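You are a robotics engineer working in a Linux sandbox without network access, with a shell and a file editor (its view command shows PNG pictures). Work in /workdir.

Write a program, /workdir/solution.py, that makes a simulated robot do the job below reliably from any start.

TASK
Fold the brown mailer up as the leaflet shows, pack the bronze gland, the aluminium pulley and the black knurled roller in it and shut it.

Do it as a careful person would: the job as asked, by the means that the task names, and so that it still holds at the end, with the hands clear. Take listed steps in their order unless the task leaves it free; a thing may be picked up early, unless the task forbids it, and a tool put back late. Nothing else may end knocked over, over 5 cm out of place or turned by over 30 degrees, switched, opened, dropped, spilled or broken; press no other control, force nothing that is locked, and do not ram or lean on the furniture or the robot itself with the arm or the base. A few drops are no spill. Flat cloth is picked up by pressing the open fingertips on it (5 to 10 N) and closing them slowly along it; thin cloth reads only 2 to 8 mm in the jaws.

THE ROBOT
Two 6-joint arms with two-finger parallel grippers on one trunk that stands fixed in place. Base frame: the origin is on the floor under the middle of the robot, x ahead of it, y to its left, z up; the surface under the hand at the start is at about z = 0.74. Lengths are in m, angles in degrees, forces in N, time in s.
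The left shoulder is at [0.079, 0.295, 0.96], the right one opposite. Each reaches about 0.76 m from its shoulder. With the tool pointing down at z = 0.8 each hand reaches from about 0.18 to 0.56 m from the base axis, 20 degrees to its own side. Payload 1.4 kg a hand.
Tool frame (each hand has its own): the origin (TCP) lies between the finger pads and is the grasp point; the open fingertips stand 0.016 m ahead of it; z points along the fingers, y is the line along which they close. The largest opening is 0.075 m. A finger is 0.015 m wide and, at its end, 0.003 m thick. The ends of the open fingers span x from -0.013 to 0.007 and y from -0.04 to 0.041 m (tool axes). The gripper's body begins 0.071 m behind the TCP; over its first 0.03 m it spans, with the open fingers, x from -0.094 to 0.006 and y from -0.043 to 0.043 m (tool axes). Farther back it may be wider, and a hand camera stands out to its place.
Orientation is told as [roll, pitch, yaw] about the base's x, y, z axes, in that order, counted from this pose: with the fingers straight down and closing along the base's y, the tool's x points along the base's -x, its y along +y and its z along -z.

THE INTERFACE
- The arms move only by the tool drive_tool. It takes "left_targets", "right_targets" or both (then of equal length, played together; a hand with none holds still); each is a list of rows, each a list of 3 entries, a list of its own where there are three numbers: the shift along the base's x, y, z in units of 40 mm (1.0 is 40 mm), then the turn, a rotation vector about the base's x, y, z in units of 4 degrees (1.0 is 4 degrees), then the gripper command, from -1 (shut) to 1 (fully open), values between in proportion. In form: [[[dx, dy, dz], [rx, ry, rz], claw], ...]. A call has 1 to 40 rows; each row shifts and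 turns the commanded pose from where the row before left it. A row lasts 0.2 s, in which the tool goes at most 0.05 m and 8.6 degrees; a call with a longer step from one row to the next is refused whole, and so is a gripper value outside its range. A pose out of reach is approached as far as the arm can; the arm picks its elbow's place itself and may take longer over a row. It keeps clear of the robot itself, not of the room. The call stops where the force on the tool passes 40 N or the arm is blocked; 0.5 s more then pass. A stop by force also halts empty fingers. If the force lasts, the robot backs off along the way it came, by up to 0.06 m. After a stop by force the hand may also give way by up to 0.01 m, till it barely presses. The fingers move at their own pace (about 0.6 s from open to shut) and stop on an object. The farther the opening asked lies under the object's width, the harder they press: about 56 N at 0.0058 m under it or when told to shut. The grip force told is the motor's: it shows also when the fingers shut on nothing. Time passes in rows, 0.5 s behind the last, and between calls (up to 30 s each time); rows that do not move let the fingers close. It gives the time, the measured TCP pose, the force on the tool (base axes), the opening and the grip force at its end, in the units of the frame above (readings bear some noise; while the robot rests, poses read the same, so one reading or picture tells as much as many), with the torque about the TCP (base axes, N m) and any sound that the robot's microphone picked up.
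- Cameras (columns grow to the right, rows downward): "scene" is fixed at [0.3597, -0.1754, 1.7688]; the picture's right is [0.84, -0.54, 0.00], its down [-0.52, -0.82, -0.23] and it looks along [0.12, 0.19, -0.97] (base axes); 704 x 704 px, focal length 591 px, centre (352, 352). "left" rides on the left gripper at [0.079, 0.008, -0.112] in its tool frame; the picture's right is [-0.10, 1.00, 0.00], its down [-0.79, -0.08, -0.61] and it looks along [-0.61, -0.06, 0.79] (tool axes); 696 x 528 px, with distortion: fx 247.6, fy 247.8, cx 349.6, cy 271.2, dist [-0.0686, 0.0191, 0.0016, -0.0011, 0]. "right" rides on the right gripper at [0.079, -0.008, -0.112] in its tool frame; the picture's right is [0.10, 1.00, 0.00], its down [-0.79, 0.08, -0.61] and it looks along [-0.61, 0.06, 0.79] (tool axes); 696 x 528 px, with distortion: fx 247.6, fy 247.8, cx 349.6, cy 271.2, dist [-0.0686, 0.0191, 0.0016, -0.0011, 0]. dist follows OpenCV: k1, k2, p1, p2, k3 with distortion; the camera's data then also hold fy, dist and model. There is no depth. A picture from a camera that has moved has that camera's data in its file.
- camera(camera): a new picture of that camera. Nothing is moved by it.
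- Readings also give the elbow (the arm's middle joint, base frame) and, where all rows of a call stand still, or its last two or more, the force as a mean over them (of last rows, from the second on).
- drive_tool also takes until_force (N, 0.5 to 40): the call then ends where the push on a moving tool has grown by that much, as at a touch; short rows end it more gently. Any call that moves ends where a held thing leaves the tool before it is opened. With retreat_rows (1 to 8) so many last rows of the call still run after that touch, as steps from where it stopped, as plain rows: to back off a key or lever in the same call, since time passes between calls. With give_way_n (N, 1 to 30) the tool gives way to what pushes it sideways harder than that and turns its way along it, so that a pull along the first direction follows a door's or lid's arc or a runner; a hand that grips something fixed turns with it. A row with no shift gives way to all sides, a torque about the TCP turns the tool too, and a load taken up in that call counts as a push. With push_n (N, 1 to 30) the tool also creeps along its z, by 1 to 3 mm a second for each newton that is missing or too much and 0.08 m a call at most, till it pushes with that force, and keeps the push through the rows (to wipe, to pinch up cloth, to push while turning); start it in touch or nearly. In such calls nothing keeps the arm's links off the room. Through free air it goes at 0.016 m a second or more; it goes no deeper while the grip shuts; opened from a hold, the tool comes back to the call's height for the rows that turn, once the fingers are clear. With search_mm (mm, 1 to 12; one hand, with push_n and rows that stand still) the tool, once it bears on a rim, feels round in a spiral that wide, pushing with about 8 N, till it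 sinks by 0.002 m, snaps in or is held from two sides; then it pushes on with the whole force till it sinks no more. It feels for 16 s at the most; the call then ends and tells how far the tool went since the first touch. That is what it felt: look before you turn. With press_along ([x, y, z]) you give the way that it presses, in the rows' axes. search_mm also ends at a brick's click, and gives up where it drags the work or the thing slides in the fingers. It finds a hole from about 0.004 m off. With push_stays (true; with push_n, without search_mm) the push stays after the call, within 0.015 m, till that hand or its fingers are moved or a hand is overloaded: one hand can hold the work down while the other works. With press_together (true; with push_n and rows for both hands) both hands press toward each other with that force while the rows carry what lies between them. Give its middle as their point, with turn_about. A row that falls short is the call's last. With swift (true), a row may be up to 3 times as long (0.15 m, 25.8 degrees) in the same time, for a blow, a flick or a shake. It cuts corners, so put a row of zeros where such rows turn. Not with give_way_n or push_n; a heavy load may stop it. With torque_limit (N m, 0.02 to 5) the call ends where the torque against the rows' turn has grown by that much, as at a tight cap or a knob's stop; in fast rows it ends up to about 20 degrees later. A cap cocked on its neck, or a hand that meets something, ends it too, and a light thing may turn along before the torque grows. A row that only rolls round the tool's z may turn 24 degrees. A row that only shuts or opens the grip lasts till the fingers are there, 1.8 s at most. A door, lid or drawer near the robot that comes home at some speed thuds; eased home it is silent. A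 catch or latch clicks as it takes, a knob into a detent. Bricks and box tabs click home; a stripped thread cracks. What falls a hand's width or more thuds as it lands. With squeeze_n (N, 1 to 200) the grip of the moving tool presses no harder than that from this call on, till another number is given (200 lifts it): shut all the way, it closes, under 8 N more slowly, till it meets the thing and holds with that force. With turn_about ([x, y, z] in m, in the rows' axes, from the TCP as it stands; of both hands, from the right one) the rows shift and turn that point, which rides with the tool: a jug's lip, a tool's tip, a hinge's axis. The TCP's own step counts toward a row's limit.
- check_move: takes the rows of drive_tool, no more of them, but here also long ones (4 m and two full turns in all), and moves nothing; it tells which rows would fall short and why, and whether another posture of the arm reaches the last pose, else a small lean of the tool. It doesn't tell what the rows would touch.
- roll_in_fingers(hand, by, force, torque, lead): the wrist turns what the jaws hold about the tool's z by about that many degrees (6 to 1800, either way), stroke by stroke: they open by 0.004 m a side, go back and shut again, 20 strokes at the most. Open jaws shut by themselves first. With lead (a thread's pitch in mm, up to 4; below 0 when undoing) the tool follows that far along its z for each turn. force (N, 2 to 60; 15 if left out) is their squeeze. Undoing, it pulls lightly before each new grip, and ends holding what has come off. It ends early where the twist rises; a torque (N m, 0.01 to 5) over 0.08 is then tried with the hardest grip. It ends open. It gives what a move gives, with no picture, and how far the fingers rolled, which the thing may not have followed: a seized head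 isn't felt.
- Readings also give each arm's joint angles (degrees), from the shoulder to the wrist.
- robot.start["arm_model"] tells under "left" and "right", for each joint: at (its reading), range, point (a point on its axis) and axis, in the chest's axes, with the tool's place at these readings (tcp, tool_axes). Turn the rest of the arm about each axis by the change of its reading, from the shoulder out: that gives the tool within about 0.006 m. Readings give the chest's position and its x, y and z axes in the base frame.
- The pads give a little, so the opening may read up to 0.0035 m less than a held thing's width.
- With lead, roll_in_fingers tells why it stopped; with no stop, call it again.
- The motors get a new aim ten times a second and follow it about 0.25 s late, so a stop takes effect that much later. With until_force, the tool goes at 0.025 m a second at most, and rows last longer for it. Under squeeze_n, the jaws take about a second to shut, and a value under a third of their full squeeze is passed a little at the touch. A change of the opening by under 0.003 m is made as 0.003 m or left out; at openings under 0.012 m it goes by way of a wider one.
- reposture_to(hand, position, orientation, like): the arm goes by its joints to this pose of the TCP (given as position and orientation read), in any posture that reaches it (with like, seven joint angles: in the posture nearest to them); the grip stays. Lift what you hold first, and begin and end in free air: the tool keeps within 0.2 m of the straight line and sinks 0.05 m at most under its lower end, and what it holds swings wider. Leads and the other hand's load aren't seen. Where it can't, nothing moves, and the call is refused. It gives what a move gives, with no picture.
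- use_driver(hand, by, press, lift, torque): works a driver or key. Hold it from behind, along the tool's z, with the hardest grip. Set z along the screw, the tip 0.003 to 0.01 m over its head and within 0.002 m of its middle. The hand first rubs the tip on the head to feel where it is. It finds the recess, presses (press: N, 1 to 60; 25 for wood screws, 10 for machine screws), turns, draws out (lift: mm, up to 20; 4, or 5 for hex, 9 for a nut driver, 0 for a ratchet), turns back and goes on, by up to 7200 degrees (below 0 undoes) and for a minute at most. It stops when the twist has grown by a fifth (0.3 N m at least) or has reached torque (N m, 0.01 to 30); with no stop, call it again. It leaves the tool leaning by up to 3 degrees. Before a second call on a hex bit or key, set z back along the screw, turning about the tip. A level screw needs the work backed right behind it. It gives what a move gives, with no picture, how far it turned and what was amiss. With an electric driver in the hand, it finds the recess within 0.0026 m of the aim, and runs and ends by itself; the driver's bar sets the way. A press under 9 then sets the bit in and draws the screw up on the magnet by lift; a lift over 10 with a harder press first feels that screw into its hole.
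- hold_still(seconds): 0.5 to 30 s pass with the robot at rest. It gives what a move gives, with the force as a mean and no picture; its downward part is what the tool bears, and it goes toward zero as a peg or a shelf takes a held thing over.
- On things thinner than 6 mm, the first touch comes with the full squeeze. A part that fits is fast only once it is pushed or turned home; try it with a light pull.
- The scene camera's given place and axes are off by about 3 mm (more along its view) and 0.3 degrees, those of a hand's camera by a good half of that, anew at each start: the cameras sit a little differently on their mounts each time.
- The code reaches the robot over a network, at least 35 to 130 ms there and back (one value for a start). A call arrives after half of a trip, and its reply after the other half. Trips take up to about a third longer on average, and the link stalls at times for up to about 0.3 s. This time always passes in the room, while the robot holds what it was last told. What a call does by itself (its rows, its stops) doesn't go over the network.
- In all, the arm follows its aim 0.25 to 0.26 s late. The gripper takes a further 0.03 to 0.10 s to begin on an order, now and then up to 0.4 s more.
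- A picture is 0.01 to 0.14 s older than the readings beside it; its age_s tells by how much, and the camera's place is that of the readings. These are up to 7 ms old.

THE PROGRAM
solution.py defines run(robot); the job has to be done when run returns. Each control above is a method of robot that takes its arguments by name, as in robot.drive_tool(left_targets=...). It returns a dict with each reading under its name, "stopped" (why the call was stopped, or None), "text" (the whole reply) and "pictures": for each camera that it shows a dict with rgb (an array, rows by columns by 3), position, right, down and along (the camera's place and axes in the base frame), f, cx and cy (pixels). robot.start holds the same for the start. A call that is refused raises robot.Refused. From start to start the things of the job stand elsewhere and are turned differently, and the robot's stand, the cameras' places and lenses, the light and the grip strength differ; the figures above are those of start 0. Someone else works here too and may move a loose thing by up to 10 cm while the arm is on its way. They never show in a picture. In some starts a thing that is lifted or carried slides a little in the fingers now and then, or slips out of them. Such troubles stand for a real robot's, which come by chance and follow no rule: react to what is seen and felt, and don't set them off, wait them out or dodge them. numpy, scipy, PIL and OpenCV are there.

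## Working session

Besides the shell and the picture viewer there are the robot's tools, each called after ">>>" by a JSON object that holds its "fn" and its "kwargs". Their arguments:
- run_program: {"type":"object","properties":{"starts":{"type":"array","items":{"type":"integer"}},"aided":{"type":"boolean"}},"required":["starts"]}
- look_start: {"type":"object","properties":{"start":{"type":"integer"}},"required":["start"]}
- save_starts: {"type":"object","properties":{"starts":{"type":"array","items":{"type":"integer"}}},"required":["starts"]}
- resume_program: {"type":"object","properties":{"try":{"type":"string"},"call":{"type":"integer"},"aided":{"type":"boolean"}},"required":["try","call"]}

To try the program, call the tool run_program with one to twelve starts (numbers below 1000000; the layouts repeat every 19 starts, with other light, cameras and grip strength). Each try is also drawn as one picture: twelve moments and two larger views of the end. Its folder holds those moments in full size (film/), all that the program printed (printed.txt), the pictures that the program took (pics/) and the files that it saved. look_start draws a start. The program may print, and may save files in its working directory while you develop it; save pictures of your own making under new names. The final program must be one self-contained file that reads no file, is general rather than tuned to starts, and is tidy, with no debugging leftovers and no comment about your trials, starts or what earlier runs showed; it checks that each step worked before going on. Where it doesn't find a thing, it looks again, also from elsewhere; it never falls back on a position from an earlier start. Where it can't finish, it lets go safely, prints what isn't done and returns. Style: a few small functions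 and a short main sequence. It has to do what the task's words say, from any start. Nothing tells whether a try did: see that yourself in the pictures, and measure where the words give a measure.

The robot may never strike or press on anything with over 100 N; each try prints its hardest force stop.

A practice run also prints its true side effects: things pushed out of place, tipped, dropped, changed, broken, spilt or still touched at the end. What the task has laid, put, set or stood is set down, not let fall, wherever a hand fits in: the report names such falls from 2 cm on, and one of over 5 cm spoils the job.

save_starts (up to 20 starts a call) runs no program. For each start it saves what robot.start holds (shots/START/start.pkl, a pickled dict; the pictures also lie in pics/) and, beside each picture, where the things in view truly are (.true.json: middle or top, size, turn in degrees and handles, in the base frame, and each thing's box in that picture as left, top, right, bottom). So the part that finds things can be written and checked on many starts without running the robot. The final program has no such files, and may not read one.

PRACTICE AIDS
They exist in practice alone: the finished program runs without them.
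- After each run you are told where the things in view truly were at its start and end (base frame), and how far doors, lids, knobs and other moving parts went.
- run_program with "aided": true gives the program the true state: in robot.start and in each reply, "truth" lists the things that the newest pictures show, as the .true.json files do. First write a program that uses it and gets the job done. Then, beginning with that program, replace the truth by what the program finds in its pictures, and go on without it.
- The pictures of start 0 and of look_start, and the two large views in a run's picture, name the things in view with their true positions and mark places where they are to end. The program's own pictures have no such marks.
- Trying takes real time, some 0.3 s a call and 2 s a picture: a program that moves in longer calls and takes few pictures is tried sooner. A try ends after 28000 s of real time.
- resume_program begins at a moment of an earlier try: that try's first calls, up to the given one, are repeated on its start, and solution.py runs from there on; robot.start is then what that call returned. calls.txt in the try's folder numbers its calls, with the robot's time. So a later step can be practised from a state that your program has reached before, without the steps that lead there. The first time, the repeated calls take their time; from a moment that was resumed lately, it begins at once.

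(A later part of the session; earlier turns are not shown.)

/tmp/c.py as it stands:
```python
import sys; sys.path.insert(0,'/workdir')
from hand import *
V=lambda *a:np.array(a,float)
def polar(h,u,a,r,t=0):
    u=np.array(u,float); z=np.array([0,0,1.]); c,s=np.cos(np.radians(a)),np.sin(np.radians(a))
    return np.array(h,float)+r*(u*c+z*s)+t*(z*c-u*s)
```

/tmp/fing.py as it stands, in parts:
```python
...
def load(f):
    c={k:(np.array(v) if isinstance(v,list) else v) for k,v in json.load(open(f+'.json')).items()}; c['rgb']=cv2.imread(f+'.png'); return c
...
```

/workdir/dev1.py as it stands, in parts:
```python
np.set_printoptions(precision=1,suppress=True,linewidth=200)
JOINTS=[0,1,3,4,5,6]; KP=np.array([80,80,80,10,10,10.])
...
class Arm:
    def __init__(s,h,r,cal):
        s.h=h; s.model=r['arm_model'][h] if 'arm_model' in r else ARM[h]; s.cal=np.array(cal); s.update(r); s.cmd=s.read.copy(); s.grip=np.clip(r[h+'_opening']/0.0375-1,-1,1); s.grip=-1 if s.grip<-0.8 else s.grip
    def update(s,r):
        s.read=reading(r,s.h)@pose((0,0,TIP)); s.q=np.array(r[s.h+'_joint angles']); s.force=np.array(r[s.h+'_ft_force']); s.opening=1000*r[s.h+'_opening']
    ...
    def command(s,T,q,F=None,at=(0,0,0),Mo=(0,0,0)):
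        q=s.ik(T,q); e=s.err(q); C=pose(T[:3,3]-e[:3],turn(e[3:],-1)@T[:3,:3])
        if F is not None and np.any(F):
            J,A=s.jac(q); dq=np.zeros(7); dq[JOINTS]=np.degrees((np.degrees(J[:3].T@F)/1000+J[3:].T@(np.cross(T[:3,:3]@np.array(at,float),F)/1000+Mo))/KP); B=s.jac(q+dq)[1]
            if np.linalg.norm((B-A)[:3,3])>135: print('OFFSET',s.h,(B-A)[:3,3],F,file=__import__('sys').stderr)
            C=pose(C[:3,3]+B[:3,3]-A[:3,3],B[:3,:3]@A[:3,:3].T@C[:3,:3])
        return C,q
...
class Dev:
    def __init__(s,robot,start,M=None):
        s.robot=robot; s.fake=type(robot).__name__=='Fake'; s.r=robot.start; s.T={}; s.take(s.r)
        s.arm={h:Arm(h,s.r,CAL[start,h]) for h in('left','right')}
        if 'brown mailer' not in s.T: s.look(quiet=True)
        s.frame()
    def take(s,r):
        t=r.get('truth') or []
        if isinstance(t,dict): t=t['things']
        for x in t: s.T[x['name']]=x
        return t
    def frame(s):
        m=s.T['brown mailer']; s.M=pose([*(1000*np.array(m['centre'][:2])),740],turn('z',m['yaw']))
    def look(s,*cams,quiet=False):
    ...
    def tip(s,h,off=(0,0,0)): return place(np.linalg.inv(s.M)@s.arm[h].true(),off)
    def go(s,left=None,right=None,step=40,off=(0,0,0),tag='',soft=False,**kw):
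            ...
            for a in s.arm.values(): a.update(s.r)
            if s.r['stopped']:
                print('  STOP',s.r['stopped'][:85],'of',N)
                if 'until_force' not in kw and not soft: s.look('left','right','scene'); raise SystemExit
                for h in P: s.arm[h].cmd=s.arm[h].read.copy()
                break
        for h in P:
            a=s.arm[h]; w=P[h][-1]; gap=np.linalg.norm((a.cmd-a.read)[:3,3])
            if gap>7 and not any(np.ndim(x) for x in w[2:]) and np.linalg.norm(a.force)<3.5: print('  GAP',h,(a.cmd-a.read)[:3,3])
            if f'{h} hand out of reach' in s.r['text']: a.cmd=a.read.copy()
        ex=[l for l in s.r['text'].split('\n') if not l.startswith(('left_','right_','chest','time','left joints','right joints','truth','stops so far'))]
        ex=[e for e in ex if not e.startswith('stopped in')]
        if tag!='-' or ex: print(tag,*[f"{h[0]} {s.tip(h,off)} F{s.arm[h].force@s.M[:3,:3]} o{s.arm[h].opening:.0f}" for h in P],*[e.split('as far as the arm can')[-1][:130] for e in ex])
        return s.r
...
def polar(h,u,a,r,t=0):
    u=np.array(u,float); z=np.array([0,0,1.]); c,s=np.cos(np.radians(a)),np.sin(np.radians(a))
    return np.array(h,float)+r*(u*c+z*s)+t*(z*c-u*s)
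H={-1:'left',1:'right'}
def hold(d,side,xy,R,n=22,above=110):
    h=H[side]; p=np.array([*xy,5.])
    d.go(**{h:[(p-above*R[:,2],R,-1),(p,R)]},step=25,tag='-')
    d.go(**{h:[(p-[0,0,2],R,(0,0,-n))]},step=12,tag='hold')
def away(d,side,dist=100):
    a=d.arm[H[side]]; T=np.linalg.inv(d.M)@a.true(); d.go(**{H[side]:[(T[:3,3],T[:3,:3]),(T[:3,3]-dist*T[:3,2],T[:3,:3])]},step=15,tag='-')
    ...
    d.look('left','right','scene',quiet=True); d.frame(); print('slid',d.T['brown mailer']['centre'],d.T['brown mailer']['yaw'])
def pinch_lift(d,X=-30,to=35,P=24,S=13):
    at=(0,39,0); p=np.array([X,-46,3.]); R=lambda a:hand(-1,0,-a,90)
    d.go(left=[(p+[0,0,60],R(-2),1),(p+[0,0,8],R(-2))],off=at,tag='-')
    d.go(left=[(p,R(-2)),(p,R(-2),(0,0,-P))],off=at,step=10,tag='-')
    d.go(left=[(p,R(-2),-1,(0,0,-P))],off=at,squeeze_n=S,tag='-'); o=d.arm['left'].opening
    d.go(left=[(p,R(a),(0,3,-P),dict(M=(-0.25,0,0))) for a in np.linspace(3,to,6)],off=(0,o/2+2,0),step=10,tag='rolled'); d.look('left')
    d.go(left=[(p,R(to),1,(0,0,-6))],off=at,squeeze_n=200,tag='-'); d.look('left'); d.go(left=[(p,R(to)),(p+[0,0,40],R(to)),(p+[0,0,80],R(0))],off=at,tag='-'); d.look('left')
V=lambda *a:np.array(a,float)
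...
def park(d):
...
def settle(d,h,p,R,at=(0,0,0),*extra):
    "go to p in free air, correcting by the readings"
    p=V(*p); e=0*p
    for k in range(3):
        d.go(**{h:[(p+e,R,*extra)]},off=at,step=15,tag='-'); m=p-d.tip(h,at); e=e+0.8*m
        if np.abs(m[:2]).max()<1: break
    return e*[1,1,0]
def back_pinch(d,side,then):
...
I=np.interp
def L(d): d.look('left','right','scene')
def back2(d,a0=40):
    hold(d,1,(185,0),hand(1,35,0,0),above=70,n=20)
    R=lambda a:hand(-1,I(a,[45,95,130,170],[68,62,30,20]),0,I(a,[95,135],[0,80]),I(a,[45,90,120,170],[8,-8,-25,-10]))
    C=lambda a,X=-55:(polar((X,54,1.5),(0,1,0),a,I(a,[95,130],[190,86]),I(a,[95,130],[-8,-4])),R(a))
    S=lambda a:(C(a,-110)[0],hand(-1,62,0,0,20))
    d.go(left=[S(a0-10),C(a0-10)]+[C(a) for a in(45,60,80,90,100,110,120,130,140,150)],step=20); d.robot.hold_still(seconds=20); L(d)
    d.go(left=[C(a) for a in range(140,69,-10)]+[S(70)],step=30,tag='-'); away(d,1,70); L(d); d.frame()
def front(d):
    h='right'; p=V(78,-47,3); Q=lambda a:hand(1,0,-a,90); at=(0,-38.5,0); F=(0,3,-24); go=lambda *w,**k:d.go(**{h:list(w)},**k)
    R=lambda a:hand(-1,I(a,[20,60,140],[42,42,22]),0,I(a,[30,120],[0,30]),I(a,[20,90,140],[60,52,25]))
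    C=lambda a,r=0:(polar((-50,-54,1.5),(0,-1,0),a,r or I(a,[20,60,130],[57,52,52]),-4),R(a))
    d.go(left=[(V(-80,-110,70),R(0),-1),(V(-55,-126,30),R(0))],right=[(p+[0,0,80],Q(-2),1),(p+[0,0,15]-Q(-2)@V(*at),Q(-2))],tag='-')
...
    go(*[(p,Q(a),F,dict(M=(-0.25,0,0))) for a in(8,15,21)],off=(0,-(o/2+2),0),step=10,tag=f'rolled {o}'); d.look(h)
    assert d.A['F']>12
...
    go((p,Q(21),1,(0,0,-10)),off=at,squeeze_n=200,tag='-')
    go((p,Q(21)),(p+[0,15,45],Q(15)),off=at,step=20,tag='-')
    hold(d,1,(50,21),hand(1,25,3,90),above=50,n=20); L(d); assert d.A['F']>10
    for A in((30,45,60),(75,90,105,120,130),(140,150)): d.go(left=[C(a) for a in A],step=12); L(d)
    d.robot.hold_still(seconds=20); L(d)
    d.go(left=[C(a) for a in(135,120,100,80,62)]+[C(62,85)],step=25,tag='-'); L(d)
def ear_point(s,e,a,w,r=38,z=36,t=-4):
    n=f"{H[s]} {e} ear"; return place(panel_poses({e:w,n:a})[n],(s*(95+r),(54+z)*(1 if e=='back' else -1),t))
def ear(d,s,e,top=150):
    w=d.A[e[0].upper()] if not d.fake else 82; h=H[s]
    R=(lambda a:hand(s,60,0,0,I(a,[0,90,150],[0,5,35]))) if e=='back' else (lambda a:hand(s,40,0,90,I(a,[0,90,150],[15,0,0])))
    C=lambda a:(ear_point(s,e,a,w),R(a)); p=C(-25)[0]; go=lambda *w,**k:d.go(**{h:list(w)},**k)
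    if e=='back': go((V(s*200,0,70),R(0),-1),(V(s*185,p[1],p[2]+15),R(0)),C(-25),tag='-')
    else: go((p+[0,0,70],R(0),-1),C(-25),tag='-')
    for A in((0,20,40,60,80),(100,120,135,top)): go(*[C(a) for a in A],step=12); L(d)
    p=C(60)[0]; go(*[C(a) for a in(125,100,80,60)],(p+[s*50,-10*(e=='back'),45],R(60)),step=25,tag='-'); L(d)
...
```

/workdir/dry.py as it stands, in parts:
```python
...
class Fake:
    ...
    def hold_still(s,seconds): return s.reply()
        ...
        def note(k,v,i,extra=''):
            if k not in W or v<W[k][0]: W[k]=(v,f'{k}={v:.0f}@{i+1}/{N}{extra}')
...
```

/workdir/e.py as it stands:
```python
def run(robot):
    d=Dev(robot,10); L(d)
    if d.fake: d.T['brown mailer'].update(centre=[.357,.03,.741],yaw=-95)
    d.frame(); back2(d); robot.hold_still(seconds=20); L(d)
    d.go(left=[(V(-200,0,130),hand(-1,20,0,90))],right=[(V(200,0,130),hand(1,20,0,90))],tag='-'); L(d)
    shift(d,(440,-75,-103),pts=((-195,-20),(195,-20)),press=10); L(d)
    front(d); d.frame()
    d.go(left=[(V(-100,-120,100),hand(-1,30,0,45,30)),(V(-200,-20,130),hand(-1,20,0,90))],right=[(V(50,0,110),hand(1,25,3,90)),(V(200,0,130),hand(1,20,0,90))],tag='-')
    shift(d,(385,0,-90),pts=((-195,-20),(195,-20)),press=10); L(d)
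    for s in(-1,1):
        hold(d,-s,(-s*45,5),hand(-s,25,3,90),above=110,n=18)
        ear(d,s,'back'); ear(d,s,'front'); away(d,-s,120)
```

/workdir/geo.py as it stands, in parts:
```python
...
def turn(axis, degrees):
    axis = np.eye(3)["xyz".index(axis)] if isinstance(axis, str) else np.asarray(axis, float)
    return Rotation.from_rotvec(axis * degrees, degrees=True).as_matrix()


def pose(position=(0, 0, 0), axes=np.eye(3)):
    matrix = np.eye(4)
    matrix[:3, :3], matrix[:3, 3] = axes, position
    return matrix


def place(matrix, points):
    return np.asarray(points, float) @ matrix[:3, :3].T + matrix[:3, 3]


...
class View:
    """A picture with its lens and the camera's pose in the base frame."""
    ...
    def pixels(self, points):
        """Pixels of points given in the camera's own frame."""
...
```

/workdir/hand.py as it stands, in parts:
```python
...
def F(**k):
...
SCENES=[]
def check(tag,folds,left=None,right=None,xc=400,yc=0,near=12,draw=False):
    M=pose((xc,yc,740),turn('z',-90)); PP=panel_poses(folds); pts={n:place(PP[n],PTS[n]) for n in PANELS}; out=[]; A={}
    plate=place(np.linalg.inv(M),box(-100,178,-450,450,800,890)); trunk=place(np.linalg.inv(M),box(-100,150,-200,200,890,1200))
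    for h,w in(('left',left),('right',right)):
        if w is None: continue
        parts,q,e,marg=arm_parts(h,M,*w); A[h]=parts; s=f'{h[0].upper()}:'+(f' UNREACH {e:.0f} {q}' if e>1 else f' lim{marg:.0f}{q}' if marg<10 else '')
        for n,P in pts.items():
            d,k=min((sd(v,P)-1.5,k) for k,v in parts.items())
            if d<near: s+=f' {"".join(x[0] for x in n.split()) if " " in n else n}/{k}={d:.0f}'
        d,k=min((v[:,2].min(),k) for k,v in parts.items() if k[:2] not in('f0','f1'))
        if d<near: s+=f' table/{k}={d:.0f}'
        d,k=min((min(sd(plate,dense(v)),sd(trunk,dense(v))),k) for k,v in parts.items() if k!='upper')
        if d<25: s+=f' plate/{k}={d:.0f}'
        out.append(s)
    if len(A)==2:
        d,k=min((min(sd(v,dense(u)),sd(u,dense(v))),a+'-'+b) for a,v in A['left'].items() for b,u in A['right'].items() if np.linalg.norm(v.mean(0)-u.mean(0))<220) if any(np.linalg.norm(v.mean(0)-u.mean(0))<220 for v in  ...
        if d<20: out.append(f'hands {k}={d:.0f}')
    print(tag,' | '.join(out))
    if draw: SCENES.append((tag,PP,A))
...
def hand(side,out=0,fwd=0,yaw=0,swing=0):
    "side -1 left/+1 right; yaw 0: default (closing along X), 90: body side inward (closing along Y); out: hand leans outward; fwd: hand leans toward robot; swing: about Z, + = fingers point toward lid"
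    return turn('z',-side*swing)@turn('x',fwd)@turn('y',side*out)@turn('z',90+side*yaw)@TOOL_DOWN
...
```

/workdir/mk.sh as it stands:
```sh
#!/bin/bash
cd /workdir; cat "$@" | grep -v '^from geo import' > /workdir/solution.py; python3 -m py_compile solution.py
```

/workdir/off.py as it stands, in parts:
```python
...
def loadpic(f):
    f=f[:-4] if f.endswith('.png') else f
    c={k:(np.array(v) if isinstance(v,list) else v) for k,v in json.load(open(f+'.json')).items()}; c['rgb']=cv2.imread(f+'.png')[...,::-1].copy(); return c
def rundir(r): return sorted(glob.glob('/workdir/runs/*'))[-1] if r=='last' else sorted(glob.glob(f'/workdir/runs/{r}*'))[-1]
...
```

```bash
cd /workdir; python3 - <<'E'
s=open('/workdir/dev1.py').read()
s=s.replace("        if 'brown mailer' not in s.T: s.look(quiet=True)","""        s.log=[]
        if STATE and not s.fake:
            for h,(c,g,b) in STATE['arm'].items(): s.arm[h].cmd=np.array(c); s.arm[h].grip=g; s.arm[h].bias=np.array(b)
            s.T={**STATE['T'],**s.T}
        s.note()
        if 'brown mailer' not in s.T: s.look(quiet=True)""")
s=s.replace("    def take(s,r):","""    def note(s,**k):
        if s.fake: return
        s.log.append(dict(time=s.r['time'],T=dict(s.T),arm={h:(a.cmd.tolist(),float(a.grip),a.bias.tolist()) for h,a in s.arm.items()},q={h:a.q for h,a in s.arm.items()},read={h:a.read for h,a in s.arm.items()},**k))
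        __import__('pickle').dump(s.log,open('log.pkl','wb'))
    def take(s,r):""")
s=s.replace("s.cal=np.array(cal);","s.cal=np.array(cal); s.bias=np.zeros(3);")
s=s.replace("C=pose(T[:3,3]-e[:3],","C=pose(T[:3,3]-e[:3]+s.bias,")
s=s.replace("            if gap>7 and not any(np.ndim(x) for x in w[2:]) and np.linalg.norm(a.force)<3.5: print('  GAP',h,(a.cmd-a.read)[:3,3])\n",
"""            if not any(np.ndim(x) for x in w[2:]) and tag=='-' and 'short by' not in s.r['text']:
                if np.linalg.norm((a.cmd-a.read)[:3,3]-a.bias)>9: print('  GAP',h,(a.cmd-a.read)[:3,3],a.bias)
                a.bias+=0.4*np.clip((a.cmd-a.read)[:3,3]-a.bias,-8,8)
""")
s=s.replace("        ex=[l for l in s.r['text']","        s.note(rows=rows,free={h:not any(np.ndim(x) for x in P[h][-1][2:]) and tag=='-' for h in P})\n        ex=[l for l in s.r['text']")
s=s.replace("assert d.A['F']>10","assert d.A['F']>8")
s=s.replace("np.set_printoptions(precision=1,suppress=True,linewidth=200)","np.set_printoptions(precision=1,suppress=True,linewidth=200); STATE=None",1)
open('/workdir/dev1.py','w').write(s)
E
cat > res.py <<'E'
"res.py RUN CALL|t=TIME : writes state.py for a resume"
import sys,pickle,numpy as np
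from off import rundir
d=rundir(sys.argv[1]); C=[(int(l.split()[0]),float(l.split()[1]),l.split()[3]) for l in open(d+'/calls.txt') if l[0].isdigit()]
a=sys.argv[2]; n,t,k=[c for c in C if c[1]<=float(a[2:])+.06][-1] if a.startswith('t=') else C[-1] if a=='end' else [c for c in C if c[0]==int(a)][0]
log=pickle.load(open(d+'/log.pkl','rb')); i=max(i for i,e in enumerate(log) if e['time']<=t+.11); e=log[i]; T=log[min(i+1,len(log)-1)]['T']
open('state.py','w').write('STATE='+repr(dict(arm=e['arm'],T={k:{x:v[x] for x in v if x in('name','centre','yaw','tilt','now')} for k,v in T.items()}))+'\n'); print(d.split('/')[-1],'call',n,t,k,'log',e['time'])
E
sed -i "s/^def L(d): .*/def L(d,tag=''):\n    d.look('left','right','scene')\n    if tag: print('==',tag,d.r['time'])/" dev1.py
sed -i "s/back2(d); robot.hold_still(seconds=20); L(d)/back2(d)/; s/press=10); L(d)/press=10); L(d,'slid')/; s/away(d,-s,120)/away(d,-s,120); L(d,'ears')/" e.py
./mk.sh geo.py fit0.py cal.py dev1.py e.py; python3 dry.py 10
```

```text
dry ok 54 calls 135 s
```

>>> {"fn": "resume_program", "kwargs": {"try": "037_start10", "call": 75, "aided": true}}

```text
start 10: the program ran to its end; ended at 299 s after 150 calls; force stops 1, the hardest at 40 N; side effects: parts mailer is still touched; parts mailer right front ear is still touched; picture: runs/043_start10/film.png
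truly, at the start (base frame, m): brown mailer middle [0.371, 0.037, 0.741], turned -101.0 degrees; bronze gland middle [0.336, 0.265, 0.748], turned -47.0 degrees; brown mailer inside top [0.375, 0.036, 0.743], turned -101.0 degrees; aluminium pulley middle [0.535, 0.243, 0.748], turned -148.0 degrees; black knurled roller middle [0.556, -0.235, 0.748], turned 101.0 degrees; brown mailer right outer wall middle [0.346, -0.092, 0.741], turned to -0.0 degrees (shut 90.0, open 0.0); brown mailer left front ear middle [0.31, 0.17, 0.741], turned to -0.0 degrees (shut 90.0, open 0.0); brown mailer right wall top middle [0.339, -0.128, 0.741], turned to 0.0 degrees (shut 90.0, open 0.0); brown mailer left outer wall middle [0.397, 0.166, 0.741], turned to -0.0 degrees (shut 90.0, open 0.0); brown mailer left wall top middle [0.404, 0.201, 0.741], turned to 0.0 degrees (shut 90.0, open 0.0); brown mailer right front ear middle [0.265, -0.064, 0.741], turned to -0.0 degrees (shut 90.0, open 0.0); brown mailer right inner wall middle [0.333, -0.163, 0.741], turned to 0.0 degrees (shut 90.0, open 0.0); brown mailer left inner wall middle [0.41, 0.236, 0.741], turned to 0.0 degrees (shut 90.0, open 0.0); brown mailer right back ear middle [0.433, -0.096, 0.741], turned to 0.0 degrees (shut 90.0, open 0.0); brown mailer left back ear middle [0.478, 0.137, 0.741], turned to 0.0 degrees (shut 90.0, open 0.0); brown mailer front wall middle [0.286, 0.053, 0.741], turned to 0.0 degrees (shut 90.0, open 0.0)
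truly, at the end (base frame, m): brown mailer middle [0.388, 0.0, 0.741], turned -90.0 degrees; bronze gland middle [0.351, 0.438, 0.748], turned -27.0 degrees; brown mailer inside top [0.392, 0.0, 0.743], turned -90.0 degrees; aluminium pulley middle [0.452, 0.442, 0.748], turned -122.0 degrees; black knurled roller middle [0.381, -0.436, 0.748], turned 71.0 degrees; brown mailer right front ear middle [0.302, -0.119, 0.743], turned to -0.2 degrees (shut 90.0, open 0.0); brown mailer left back ear middle [0.438, 0.102, 0.78], turned to 72.7 degrees (shut 90.0, open 0.0); brown mailer left outer wall middle [0.388, 0.131, 0.742], turned to 0.0 degrees (shut 90.0, open 0.0); brown mailer back wall middle [0.458, 0.0, 0.77], turned to 60.5 degrees (shut 90.0, open 0.0); brown mailer right outer wall middle [0.388, -0.132, 0.742], turned to 0.0 degrees (shut 90.0, open 0.0); brown mailer right wall top middle [0.388, -0.168, 0.742], turned to -0.1 degrees (shut 90.0, open 0.0); brown mailer front wall middle [0.301, 0.0, 0.743], turned to 2.2 degrees (shut 90.0, open 0.0); brown mailer left front ear middle [0.303, 0.119, 0.743], turned to 0.0 degrees (shut 90.0, open 0.0); brown mailer right inner wall middle [0.388, -0.204, 0.742], turned to 0.1 degrees (shut 90.0, open 0.0); brown mailer right back ear middle [0.437, -0.101, 0.78], turned to 75.5 degrees (shut 90.0, open 0.0); brown mailer lid middle [0.5, 0.0, 0.845], turned to -0.2 degrees (shut 90.0, open 0.0)
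truly, parts that move: brown mailer right outer wall turns from 90 (shut) to 0 (open) degrees: -0 at the start, -0 to 0.6 on the way, 0 at the end; brown mailer left front ear turns from 90 (shut) to 0 (open) degrees: -0 at the start, -0.4 to -0 on the way, 0 at the end; brown mailer right wall top turns from 90 (shut) to 0 (open) degrees: 0 at the start, -0.3 to 0 on the way, -0.1 at the end; brown mailer left outer wall turns from 90 (shut) to 0 (open) degrees: -0 at the start, -0 to -0 on the way, 0 at the end; brown mailer left wall top turns from 90 (shut) to 0 (open) degrees: 0 at the start, -0.2 to 0 on the way, -0.1 at the end; brown mailer right front ear turns from 90 (shut) to 0 (open) degrees: -0 at the start, -0.2 to 1.3 on the way, -0.2 at the end; brown mailer right inner wall turns from 90 (shut) to 0 (open) degrees: 0 at the start, 0 to 0.3 on the way, 0.1 at the end; brown mailer left inner wall turns from 90 (shut) to 0 (open) degrees: 0 at the start, 0 to 0.2 on the way, 0.1 at the end
  LOOK [0. 0.] -95.0 tilt 0 B=40 F=1 rbe=1 rfe=1
hold r [190.   -3.5  -0. ] F[ 1.1 -0.8 21.6] o0
 l [-50.5   0.3  55.4] F[-0.4  3.8  3.8] o0
  LOOK [0. 0.] -95.0 tilt 0 B=138 F=1 lbe=-5 Lid=4 rbe=-5 rfe=1
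  LOOK [0. 0.] -95.0 tilt 0 B=80 lbe=-1 Lid=1 rbe=-1 rfe=1
  LOOK [0. 0.] -95.0 tilt 0 lbe=-1 rbe=-1 rfe=1
  GAP left [ 2.3 -5.6  9. ] [ 0.2 -1.2  0.6]
slid [0.446, -0.065, 0.741] -106.0
slid [0.441, -0.077, 0.741] -103.0
  LOOK [0. 0.] -103.0 tilt 0 lbe=-1 rbe=-1 rfe=1
== slid 162.3
[ 78.5 -46.   10.8] 74.89999999999999
rolled 71.5 r [ 79.2 -44.7  -0.5] F[ 0.7 -4.2 23.4] o69
  LOOK [0. 0.] -103.0 tilt 0 B=73 F=25 rbe=-1 rfe=1
under l [ -51.  -117.    11.3] F[ 0.1 -0.2 -2.3] o0
  LOOK [0. 0.] -103.0 tilt 0 B=73 F=25 lbe=-1 rbe=-1 rfe=1
hold r [54.5 17.   1.8] F[ 0.8  0.8 18.5] o0
  LOOK [3. 6.] -104.0 tilt 0 B=73 F=10 lbe=-1 rbe=-1 rfe=1
 l [ -54.6 -112.2   22.2] F[ 0.5 -2.5 -1. ] o0
  LOOK [3. 7.] -105.0 tilt 0 B=73 F=18 rbe=-1 rfe=1
 l [-48.7 -24.3  46.5] F[-0.6 -2.7  1.2] o0
  LOOK [2. 9.] -106.0 tilt 0 B=73 F=9 lbe=-1 rbe=-1 rfe=1
 l [-48.  -11.1  34.3] F[-1.2 -0.7  0.2] o0
  LOOK [2. 9.] -106.0 tilt 0 B=73 F=9 lbe=-1 rbe=-1 rfe=1
  LOOK [2. 9.] -106.0 tilt 0 B=73 F=9 lbe=-1 rbe=-1 rfe=1
  LOOK [2. 9.] -106.0 tilt 0 B=73 F=9 rbe=-1 rfe=1
slid [0.399, -0.003, 0.741] -94.0
slid [0.387, 0.0, 0.741] -90.0
  LOOK [0. 0.] -90.0 tilt 0 lbe=-1 rbe=-1 rfe=1
== slid 244.9
hold r [48.2  1.3  3.6] F[-0.8 -0.1 17.1] o0
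 l [-109.    34.4   44.5] F[-0.3  1.5 -0.5] o0
  LOOK [0. 0.] -90.0 tilt 0 B=80 F=9 lbe=67 rbe=-1 rfe=1
 l [-63.4  42.5  42.9] F[-0.5  0.1 -0.4] o0
  LOOK [0. 0.] -90.0 tilt 0 B=61 F=9 lbe=141 rbe=-1 rfe=1
  LOOK [0. 0.] -90.0 tilt 0 B=61 F=9 lbe=73 rbe=-1 rfe=1
  GAP left [ -2.3   0.4 -13.7] [ 1.9 -4.2  6.8]
 l [-106.8  -84.9   40.9] F[-0.7 -0.2 -0.5] o0
  LOOK [0. 1.] -90.0 tilt 0 B=61 F=6 lbe=73 rbe=-1 rfe=1
 l [-66.9 -88.4  29.4] F[-1.   0.2  1. ] o0
  LOOK [0. 1.] -90.0 tilt 0 B=61 F=6 lbe=73 rbe=-1 rfe=1
  LOOK [0. 1.] -90.0 tilt 0 B=61 F=6 rbe=-1 rfe=1
  LOOK [0. 1.] -90.0 tilt 0 rbe=-1 rfe=1
== ears 277.3
hold l [-51.1   3.    4.1] F[-0.4 -0.2 18.8] o0
 r [111.5  46.9  47.8] F[2.7 2.  0.2] o0
  LOOK [0. 1.] -90.0 tilt 0 B=80 F=6 lbe=73 rbe=56
 r [66.  49.5 41.3] F[ 0.8 -1.   0. ] o0
  LOOK [0. 1.] -90.0 tilt 0 B=58 F=6 lbe=73 rbe=146
  LOOK [0. 1.] -90.0 tilt 0 B=60 F=6 lbe=73 rbe=76
  STOP stopped in row 13 (right hand): the force on the tool passed its limit at 40 N (the r of 13
  LOOK [0. 1.] -90.0 tilt 0 B=60 F=2 lbe=73 rbe=76
```

```bash
cd /workdir
python3 - <<'E'
s=open('/workdir/dev1.py').read()
s=s.replace("C=lambda a,r=0:(polar((-50,-54,1.5),(0,-1,0),a,r or I(a,[20,60,130],[57,52,52]),-4),R(a))",
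"C=lambda a,r=0:(polar((-45,-54,1.5),(0,-1,0),a,66)+[0,9,-21] if a<60 and not r else polar((-45,-54,1.5),(0,-1,0),a,r or I(a,[65,130],[44,52]),-3),R(a))")
s=s.replace("d.go(left=[C(11,74),C(12),C(20)],step=15,tag='under'); d.look('left')","d.go(left=[C(8,74)],step=15,tag='-'); d.go(left=[C(23)],step=15,tag='under'); d.look('left')")
s=s.replace("go((p,Q(21),1,(0,0,-10)),off=at,squeeze_n=200,tag='-')","go((p,Q(21),1,(0,0,-22)),off=at,squeeze_n=200,tag='-'); d.go(left=[C(33),C(43)],step=12); d.look('left'); d.go(left=[C(33),C(21)],step=12)")
s=s.replace("n=20); L(d); assert d.A['F']>8\n    for A in((30,45,60),(75,90,105,120,130),(140,150)): d.go(left=[C(a) for a in A],step=12); L(d)",
"n=20); L(d); assert d.A['F']>8; d.frame()\n    for A in((30,42,55,70),(90,105,120,130,140,152)): d.go(left=[C(a) for a in A],step=12); L(d); assert d.A['F']>50")
s=s.replace("p=V(78,-47,3); Q=","p=V(68,-47,3); Q=").replace("r=38,z=36","r=38,z=31")
open('/workdir/dev1.py','w').write(s)
s=open('/workdir/e.py').read().split('\n')
s=s[:2]+["    if d.fake: d.T['brown mailer'].update(centre=[.441,-.077,.741],yaw=-103)","    d.frame()"]+s[6:]
open('/workdir/e.py','w').write('\n'.join(s))
E
python3 res.py 043 t=162.3; ./mk.sh geo.py fit0.py cal.py dev1.py state.py e.py; python3 dry.py 10
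```

```text
043_start10 call 110 162.3 drive_tool log 162.3
dry ok 44 calls 100 s
```

>>> {"fn": "resume_program", "kwargs": {"try": "043_start10", "call": 110, "aided": true}}

```text
start 10: the program crashed; ended at 190 s after 27 calls; force stops 0; side effects: parts mailer is still touched; parts mailer front is still touched; picture: runs/044_start10/film.png
truly, at the start (base frame, m): brown mailer middle [0.371, 0.037, 0.741], turned -101.0 degrees; bronze gland middle [0.336, 0.265, 0.748], turned -47.0 degrees; brown mailer inside top [0.375, 0.036, 0.743], turned -101.0 degrees; aluminium pulley middle [0.535, 0.243, 0.748], turned -148.0 degrees; black knurled roller middle [0.556, -0.235, 0.748], turned 101.0 degrees; brown mailer right outer wall middle [0.346, -0.092, 0.741], turned to -0.0 degrees (shut 90.0, open 0.0); brown mailer left front ear middle [0.31, 0.17, 0.741], turned to -0.0 degrees (shut 90.0, open 0.0); brown mailer right wall top middle [0.339, -0.128, 0.741], turned to 0.0 degrees (shut 90.0, open 0.0); brown mailer left outer wall middle [0.397, 0.166, 0.741], turned to -0.0 degrees (shut 90.0, open 0.0); brown mailer left wall top middle [0.404, 0.201, 0.741], turned to 0.0 degrees (shut 90.0, open 0.0); brown mailer right front ear middle [0.265, -0.064, 0.741], turned to -0.0 degrees (shut 90.0, open 0.0); brown mailer right inner wall middle [0.333, -0.163, 0.741], turned to 0.0 degrees (shut 90.0, open 0.0); brown mailer left inner wall middle [0.41, 0.236, 0.741], turned to 0.0 degrees (shut 90.0, open 0.0); brown mailer right back ear middle [0.433, -0.096, 0.741], turned to 0.0 degrees (shut 90.0, open 0.0); brown mailer left back ear middle [0.478, 0.137, 0.741], turned to 0.0 degrees (shut 90.0, open 0.0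); brown mailer front wall middle [0.286, 0.053, 0.741], turned to 0.0 degrees (shut 90.0, open 0.0)
truly, at the end (base frame, m): brown mailer middle [0.456, -0.084, 0.741], turned -111.0 degrees; bronze gland middle [0.351, 0.438, 0.748], turned -27.0 degrees; brown mailer inside top [0.46, -0.085, 0.743], turned -111.0 degrees; aluminium pulley middle [0.452, 0.442, 0.748], turned -122.0 degrees; black knurled roller middle [0.381, -0.436, 0.748], turned 71.0 degrees; brown mailer front wall middle [0.376, -0.053, 0.751], turned to 16.1 degrees (shut 90.0, open 0.0); brown mailer back wall middle [0.516, -0.106, 0.773], turned to 72.8 degrees (shut 90.0, open 0.0); brown mailer right outer wall middle [0.409, -0.207, 0.742], turned to 0.0 degrees (shut 90.0, open 0.0); brown mailer right back ear middle [0.473, -0.217, 0.772], turned to -1.1 degrees (shut 90.0, open 0.0); brown mailer left front ear middle [0.419, 0.057, 0.75], turned to 0.0 degrees (shut 90.0, open 0.0); brown mailer right wall top middle [0.396, -0.241, 0.742], turned to -0.1 degrees (shut 90.0, open 0.0); brown mailer right front ear middle [0.335, -0.165, 0.751], turned to 1.1 degrees (shut 90.0, open 0.0); brown mailer lid middle [0.539, -0.115, 0.855], turned to 0.1 degrees (shut 90.0, open 0.0); brown mailer right lid wing middle [0.5, -0.219, 0.855], turned to 0.0 degrees (shut 90.0, open 0.0); brown mailer right inner wall middle [0.384, -0.274, 0.742], turned to 0.1 degrees (shut 90.0, open 0.0); brown mailer left outer wall middle [0.502, 0.039, 0.742], turned to 0.0 degrees (shut 90.0, open 0.0)
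truly, parts that move: brown mailer right outer wall turns from 90 (shut) to 0 (open) degrees: -0 at the start, -0 to 0.6 on the way, 0 at the end; brown mailer left front ear turns from 90 (shut) to 0 (open) degrees: -0 at the start, -0 to -0 on the way, 0 at the end; brown mailer right wall top turns from 90 (shut) to 0 (open) degrees: 0 at the start, -0.3 to 0 on the way, -0.1 at the end; brown mailer left outer wall turns from 90 (shut) to 0 (open) degrees: -0 at the start, -0 to -0 on the way, 0 at the end; brown mailer left wall top turns from 90 (shut) to 0 (open) degrees: 0 at the start, -0.2 to 0 on the way, -0.1 at the end; brown mailer right front ear turns from 90 (shut) to 0 (open) degrees: -0 at the start, -0 to 1.3 on the way, 1.1 at the end; brown mailer right inner wall turns from 90 (shut) to 0 (open) degrees: 0 at the start, 0 to 0.3 on the way, 0.1 at the end; brown mailer left inner wall turns from 90 (shut) to 0 (open) degrees: 0 at the start, 0 to 0.2 on the way, 0.1 at the end
  LOOK [0. 0.] -103.0 tilt 0 lbe=-1 rbe=-1 rfe=1
[ 67.9 -46.    8. ] 74.89999999999999
rolled 71.0 r [ 69.1 -45.5  -0.8] F[-0.5 -3.2 24.8] o69
  LOOK [0. 0.] -103.0 tilt 0 B=73 F=25 rbe=-1 rfe=1
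under l [ -43.9 -117.     4.6] F[-2.8 -6.1  4.8] o0
  LOOK [1. 1.] -104.0 tilt 0 B=73 F=25 rbe=-1 rfe=1
 l [ -46.1 -116.7    6.5] F[ 0.2 -2.7 -2.5] o0
  LOOK [2. 4.] -106.0 tilt 0 B=73 F=16 rbe=-1 rfe=1
 l [ -43.5 -116.8    4.7] F[-4.1 -4.4  6.6] o0
hold r [52.7 18.8  1.8] F[-0.8  0.6 19.3] o0
  LOOK [3. 8.] -107.0 tilt 0 B=73 F=10 lbe=-1 rbe=-1 rfe=1
 l [ -51.5 -111.9   12.9] F[-2.  -4.2 -1.5] o0
  LOOK [-0.  8.] -111.0 tilt 0 B=73 F=16 rbe=-1 rfe=1
Traceback (most recent call last):
  File "solution.py", line 394, in run
    front(d); d.frame()
    ~~~~~^^^
  File "solution.py", line 370, in front
    for A in((30,42,55,70),(90,105,120,130,140,152)): d.go(left=[C(a) for a in A],step=12); L(d); assert d.A['F']>50
                                                                                                         ^^^^^^^^^^^
AssertionError
```

```bash
cd /workdir; sed -i "s/xc=400,yc=0,near=12,draw=False):/xc=400,yc=0,near=12,draw=False,yaw=-90):/; s/M=pose((xc,yc,740),turn('z',-90))/M=pose((xc,yc,740),turn('z',yaw))/" hand.py; cat > /tmp/k.py <<'E'
exec(open('/tmp/c.py').read()); I=np.interp
HR=(V(45,21,3),hand(1,25,3,90),0)
for K in(dict(xc=420,yc=-60,yaw=-130),dict(xc=430,yc=-20,yaw=-120)):
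    print(K)
    R=lambda a:hand(-1,I(a,[20,60,140],[58,55,18]),0,0,I(a,[20,90,140],[92,90,70]))
    C=lambda a:(polar((-25,-54,1.5),(0,-1,0),a,I(a,[20,45,130],[50,46,52]),I(a,[20,50],[-9,-3])),R(a))
    check('pinch',F(B=80,F=30),left=(*C(22),0),right=(V(68,-46,3)-hand(1,0,-30,90)@V(0,-34,0),hand(1,0,-30,90),64),**K)
    for a in(20,30,45,60,90,115,138): check(a,F(B=80,F=a),left=(*C(a),0),right=HR,**K)
E
python3 /tmp/k.py
```

```text
{'xc': 420, 'yc': -60, 'yaw': -130}
pinch L: front/f1-=7 plate/j4=-11 | R: floor/f0-=1 front/f0+=4
20 L: lim9[ 36.  48. 153. -79.  88.  89.] front/f1-=-2 plate/j4=-12 | R: floor/f0+=-1 back/body=10 lid/body=4 rw/body=4
30 L: front/f1-=-1 plate/j4=-5 | R: floor/f0+=-1 back/body=10 lid/body=4 rw/body=4
45 L: front/f1-=0 plate/j4=7 | R: floor/f0+=-1 back/body=10 lid/body=4 rw/body=4
60 L: front/f0-=0 plate/j4=18 | R: floor/f0+=-1 back/body=10 lid/body=4 rw/body=4
90 L: front/f0-=0 plate/fore=2 | R: floor/f0+=-1 back/body=10 lid/body=4 rw/body=4
115 L: front/f0+=0 | R: floor/f0+=-1 front/f3+=9 back/body=10 lid/body=4 rw/body=4 | hands f4--body=14
138 L: front/f0-=-0 | R: floor/f0+=-1 front/f2+=3 back/body=10 lid/body=4 rw/body=4 | hands f3--f3+=6
{'xc': 430, 'yc': -20, 'yaw': -120}
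pinch L: lim4[ 37.  49. 158. -84.  98.  95.] front/f1-=7 plate/j4=-26 | R: floor/f0-=1 front/f0+=4
20 L: lim3[ 37.  50. 158. -85.  98.  95.] front/f1-=-2 plate/j4=-28 | R: floor/f0+=-1 back/body=10 lid/body=4 rw/body=4
30 L: lim8[ 37.  45. 158. -80.  97.  95.] front/f1-=-1 plate/j4=-19 | R: floor/f0+=-1 back/body=10 lid/body=4 rw/body=4
45 L: front/f1-=0 plate/j4=-5 | R: floor/f0+=-1 back/body=10 lid/body=4 rw/body=4
60 L: front/f0-=0 plate/j4=8 | R: floor/f0+=-1 back/body=10 lid/body=4 rw/body=4
90 L: front/f0-=0 plate/fore=4 | R: floor/f0+=-1 back/body=10 lid/body=4 rw/body=4
115 L: front/f0+=0 plate/fore=15 | R: floor/f0+=-1 front/f3+=9 back/body=10 lid/body=4 rw/body=4 | hands f4--body=14
138 L: front/f0-=-0 | R: floor/f0+=-1 front/f2+=3 back/body=10 lid/body=4 rw/body=4 | hands f3--f3+=6
```

```bash
cd /workdir
cat > /tmp/s.py <<'E'
import sys; sys.path.insert(0,'/workdir')
from off import *; from geo import *
ims=[]
for f in['runs/037_start10/pics/120_left.png','runs/037_start10/pics/116_left.png','shots/16/pics/000_scene.png']:
    p=loadpic(f); v=View(p); im=p['rgb'][...,::-1].copy()
    for x,c in((0,(0,0,255)),(60,(0,255,255)),(120,(0,255,0))):
        for y in range(-200,201,10):
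            P=place(np.linalg.inv(v.pose),[(x,y,742)])
            if P[0,2]>20 and np.abs(P[0,:2]/P[0,2]).max()<1.7: cv2.circle(im,tuple(v.pixels(P)[0].astype(int)),3 if y==0 else 1,c,-1)
    ims.append(cv2.resize(np.uint8(255*(im/255)**.6),(int(im.shape[1]*528/im.shape[0]),528)))
cv2.imwrite('v/a.png',np.hstack([ims[0],ims[2]]))
E
python3 /tmp/s.py
```

```text
(no output)
```

View /workdir/v/a.png

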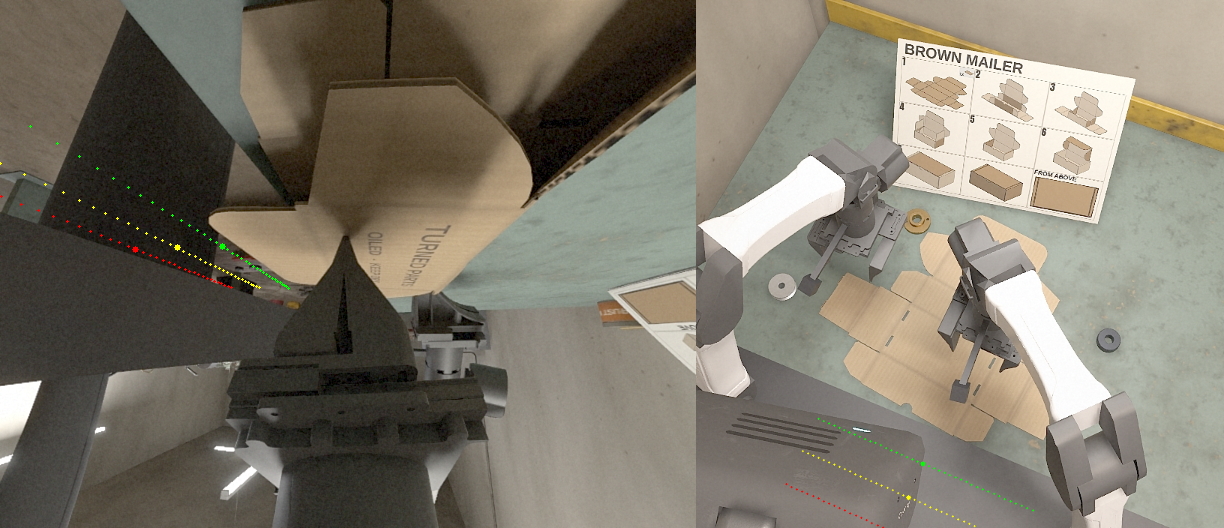

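```bash
cd /workdir
cat > /tmp/k.py <<'E'
exec(open('/tmp/c.py').read()); I=np.interp
HR=(V(-15,15,3),hand(1,0,-25,90),0)
for K in(dict(xc=350,yc=-40,yaw=-163),dict(xc=410,yc=-40,yaw=-163)):
    print(K)
    R=lambda a:hand(-1,I(a,[20,60,140],[58,55,25]),0,0,I(a,[20,90,140],[95,100,115]))
    C=lambda a:(polar((-55,-54,1.5),(0,-1,0),a,I(a,[20,45,130],[50,46,52]),I(a,[20,50],[-9,-3])),R(a))
    for r in(-2,30): check('pinch',F(F=max(r,0)),left=(*C(22),0) if r>0 else None,right=(V(22,-46,3)-hand(1,0,-r,90)@V(0,-34,0),hand(1,0,-r,90),64),**K)
    for a in(20,45,60,90,115,138): check(a,F(F=a),left=(*C(a),0),right=HR,**K)
for K in(dict(xc=350,yc=-40,yaw=-163),dict(xc=410,yc=-40,yaw=-163),dict(xc=330,yc=0,yaw=-125),dict(xc=315,yc=30,yaw=-90),dict(xc=400,yc=30,yaw=-90)):
    check(K,F(F=80,B=0),right=(polar((25,-54,1.5),(0,-1,0),80,35),hand(1,0,10,90),3),**K)
E
python3 /tmp/k.py
```

```text
{'xc': 350, 'yc': -40, 'yaw': -163}
pinch R: floor/f0-=-0 front/f0+=-1 plate/cam=25
pinch L: front/f1-=6 | R: floor/f0-=1 front/f0+=4
20 L: front/f1-=-2 | R: floor/f0-=-1
45 L: front/f1-=-0 | R: floor/f0-=-1
60 L: front/f0-=-0 | R: floor/f0-=-1
90 L: front/f0-=-1 | R: floor/f0-=-1
115 L: front/f0+=0 plate/fore=17 | R: floor/f0-=-1
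138 L: front/f0-=0 | R: floor/f0-=-1
{'xc': 410, 'yc': -40, 'yaw': -163}
pinch R: floor/f0-=-0 front/f0+=-1
pinch L: front/f1-=6 | R: floor/f0-=1 front/f0+=4
20 L: front/f1-=-2 | R: floor/f0-=-1
45 L: front/f1-=-0 | R: floor/f0-=-1
60 L: front/f0-=-0 | R: floor/f0-=-1
90 L: front/f0-=-1 | R: floor/f0-=-1
115 L: front/f0+=0 | R: floor/f0-=-1
138 L: front/f0-=0 | R: floor/f0-=-1
{'xc': 350, 'yc': -40, 'yaw': -163} R: front/f0-=-0 plate/cam=22
{'xc': 410, 'yc': -40, 'yaw': -163} R: front/f0-=-0
{'xc': 330, 'yc': 0, 'yaw': -125} R: front/f0-=-0 plate/fore=-17
{'xc': 315, 'yc': 30, 'yaw': -90} R: front/f0-=-0 plate/fore=-41
{'xc': 400, 'yc': 30, 'yaw': -90} R: front/f0-=-0 plate/fore=2
```

```bash
cd /workdir; python3 - <<'E'
s=open('/workdir/dev1.py').read()
def cut(s,name):
    i=s.index('def '+name+'('); import re
    m=re.search(r'\n(?=[A-Za-z])',s[i:]); return s[:i]+(s[i+m.end():] if m else '')
for n in('slide','shift','front','pinch_lift'): s=cut(s,n)
s+='''
BASE=pose((0,0,740)); CANON=turn('z',-90)
def planar(x,y,yaw): return pose((x,y,740),turn('z',yaw))
def where(d): return V(*d.M[:2,3],np.degrees(np.arctan2(d.M[1,0],d.M[0,0])))
def wrap(a): return (a+180)%360-180
def presser(s,p): return CANON@hand(s,20,I(np.hypot(p[0]-60,p[1]+300*s),[400,520],[0,18]),90)
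SPOTS=[(s*x,y,0) for s in(-1,1) for x,y in((205,0),(131,0),(118,87),(118,-87),(112,175),(50,255),(60,170),(60,-90))]
def slide(d,goal,edge,press=9):
    now=where(d); e=V(*goal)-now; e[2]=wrap(e[2]); poses=[planar(*(now+e*t)) for t in np.linspace(0,1,2+int(abs(e[2])/12))]
    P=np.array([place(M,SPOTS) for M in poses])
    ok={s:((P[...,0]>max(265,edge+20))&(np.hypot(P[...,0]-60,P[...,1]+300*s)<500)&(np.hypot(P[...,0]-60,P[...,1]+300*s)>240)).all(0) for s in(-1,1)}
    gap,i,j=max(((P[:,i,1]-P[:,j,1]).min(),i,j) for i in np.flatnonzero(ok[-1]) for j in np.flatnonzero(ok[1])); print('stroke',now,e,SPOTS[i],SPOTS[j],gap)
    T={-1:P[:,i]-[0,0,740],1:P[:,j]-[0,0,740]}; M=d.M; d.M=BASE; up=lambda z:V(0,0,z); R={s:presser(s,max(T[s],key=lambda p:np.hypot(p[0]-60,p[1]+300*s))) for s in T}
    both=lambda f,**k:d.go(**{H[s]:f(s,T[s],R[s]) for s in T},**k)
    both(lambda s,t,R:[(t[0]+up(60),R,-1),(t[0]+up(8),R)],step=40,tag='-')
    drag=lambda a,b:(b-a)/max(np.linalg.norm(b-a),1)*(0.35*press+1.5)
    both(lambda s,t,R:[(t[0]+up(2),R,up(-press)),(t[0]+up(2),R,up(-press))],step=10,tag='-')
    both(lambda s,t,R:[(b+up(2),R,up(-press)+drag(a,b)) for a,b in zip(t,t[1:])],step=15,tag='slide')
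    both(lambda s,t,R:[(t[-1]+up(2),R,up(-press)),(t[-1]+up(4),R),(t[-1]+up(70),R)],step=25,tag='-')
    d.M=M
    if d.fake: d.T['brown mailer'].update(centre=[goal[0]/1000,goal[1]/1000,.741],yaw=goal[2])
    d.look('left','right','scene',quiet=True); d.frame()
def shift(d,goal,edge,tol=(12,4),**k):
    for n in range(8):
        now=where(d); e=V(*goal)-now; e[2]=wrap(e[2])
        if np.hypot(*e[:2])<tol[0] and abs(e[2])<tol[1]: print('at',now); return
        f=1 if d.fake else 1.15; slide(d,now+e*min(f,42/max(abs(e[2]),1)),edge,**k)
def front(d):
    h='right'; p=V(22,-47,3); Q=lambda a:hand(1,0,-a,90); at=(0,-38.5,0); F=(0,3,-24); go=lambda *w,**k:d.go(**{h:list(w)},**k)
    R=lambda a:hand(-1,I(a,[20,60,140],[58,55,25]),0,0,I(a,[20,90,140],[95,100,115]))
    C=lambda a,f=0,r=0:(polar((-55,-54,1.5),(0,-1,0),a,r or I(a,[20,45,130],[50,46,52]),I(a,[20,50],[-9,-3])),R(a),polar((0,0,0),(0,-1,0),a,0,f))
    d.go(left=[(V(-55,-150,70),R(0),-1),(V(-55,-135,12),R(0))],right=[(p+[0,0,60]-Q(-2)@V(*at),Q(-2),1),(p+[0,0,15]-Q(-2)@V(*at),Q(-2))],tag='-')
    p=p+settle(d,h,p+[0,0,6],Q(-2),at); print(d.tip(h,at),d.arm[h].opening)
    go((p,Q(-2)),(p,Q(-2),(0,0,F[2])),off=at,step=10,tag='-')
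    go((p,Q(-2),-1,F),off=at,squeeze_n=14,tag='-'); o=d.arm[h].opening
    go(*[(p,Q(a),F,dict(M=(-0.25,0,0))) for a in(8,15,22,28)],off=(0,-(o/2+2),0),step=10,tag=f'rolled {o}'); d.look(h)
    assert d.A['F']>12
    d.go(left=[C(20),C(26)],step=15,tag='under'); d.look('left')
    go((p,Q(28),1,(0,0,-15)),off=at,squeeze_n=200,tag='-')
    go((p,Q(28)),(p+[0,25,35],Q(25)),off=at,step=20,tag='-')
    hold(d,1,(-15,15),hand(1,0,-25,90),above=35,n=20); L(d); assert d.A['F']>8; d.frame()
    for A in((30,42,55,70),(90,105,120,130,140,145)): d.go(left=[C(a,3.5) for a in A],step=12); L(d); assert d.A['F']>50
    d.robot.hold_still(seconds=20); L(d)
    d.go(left=[C(a) for a in(135,120,100,80,62)]+[C(62,0,100)],step=25,tag='-'); away(d,1,110); L(d,'front'); d.frame()
def carry(d,goal,s=1,X=50):
    "grip the front wall and move the box"
    h=H[s]; a=d.A['F'] if not d.fake else 80; R=hand(s,15,90-a,90); p=polar((s*X,-54,1.5),(0,-1,0),a,40); go=lambda *w,**k:d.go(**{h:list(w)},**k)
    go((p-70*R[:,2],R,0),(p,R),step=25,tag='-'); go((p,R,-1),squeeze_n=15,tag='grip')
    now=where(d); e=V(*goal)-now; e[2]=wrap(e[2]); W=[np.linalg.inv(d.M)@planar(*(now+e*t)) for t in np.linspace(0,1,2+int(abs(e[2])/12))[1:]]
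    go(*[(place(T,p),T[:3,:3]@R) for T in W],step=25,tag='carried'); p,R=place(W[-1],p),W[-1][:3,:3]@R
    go((p,R,0),squeeze_n=200,tag='-'); go((p-70*R[:,2],R),step=25,tag='-')
    if d.fake: d.T['brown mailer'].update(centre=[goal[0]/1000,goal[1]/1000,.741],yaw=goal[2])
    L(d,'carried'); d.frame(); print('at',where(d))
def back1(d):
    R=lambda a:hand(-1,60,0,0,I(a,[0,60,100],[22,5,-5])); C=lambda a,X=-62:(polar((X,54,1.5),(0,1,0),a,186,-8),R(a))
    d.go(left=[(V(-200,100,110),R(0),-1),(V(-130,235,60),R(0))],tag='-')
    def under(): d.go(left=[C(6,-120),C(6),C(13)],step=20,tag='under'); d.look('left')
    back_pinch(d,1,under)
    hold(d,1,(55,-10),hand(1,30,8,90),above=60,n=15); d.look('left','right'); d.frame(); assert d.A['B']>6
    d.go(left=[C(a) for a in(20,30,45,60,75,90)],step=20); L(d)
    d.go(left=[C(a) for a in(75,60,45,33)]+[C(33,-130)],step=25,tag='-'); away(d,1,110); L(d,'back1'); d.frame(); assert d.A['B']>25
'''
s=s.replace("    hold(d,1,(185,0),hand(1,35,0,0),above=70,n=20)","    hold(d,1,(185,0),hand(1,35,0,0),above=110,n=20)")
open('/workdir/dev1.py','w').write(s)
E
cat > e.py <<'E'
def run(robot):
    d=Dev(robot,10); park(d); shift(d,(385,-40,-163),230); L(d,'turned')
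    front(d); carry(d,(360,20,-90)); back1(d); back2(d,d.A['B'] if not d.fake else 38); L(d,'back2')
    for s in(-1,1):
        hold(d,-s,(-s*45,5),hand(-s,25,3,90),above=130,n=18)
        ear(d,s,'back'); ear(d,s,'front'); away(d,-s,130); L(d,'ears')
E
./mk.sh geo.py fit0.py cal.py dev1.py e.py; python3 dry.py 10
```

```text
dry ok 87 calls 190 scall 28 e.py:[3, -29]  hands=5@17/17 body-f4+
call 29 e.py:[3, -28, -95]  hands=5@1/1 f4--f4+
call 30 e.py:[3, -27, -32]  hands=-5@4/8 f2--f4+
call 31 e.py:[3, -26, -32]  hands=1@1/1 f0--body
call 32 e.py:[3, -25, -32]  hands=6@1/11 f0--body
call 42 e.py:[3, -13, -14]  r keepout=-4@11/11 cam
call 43 e.py:[3, -13, -14]  r keepout=-4@1/1 cam
call 44 e.py:[3, -11, -14]  r keepout=-9@4/14 cam
```

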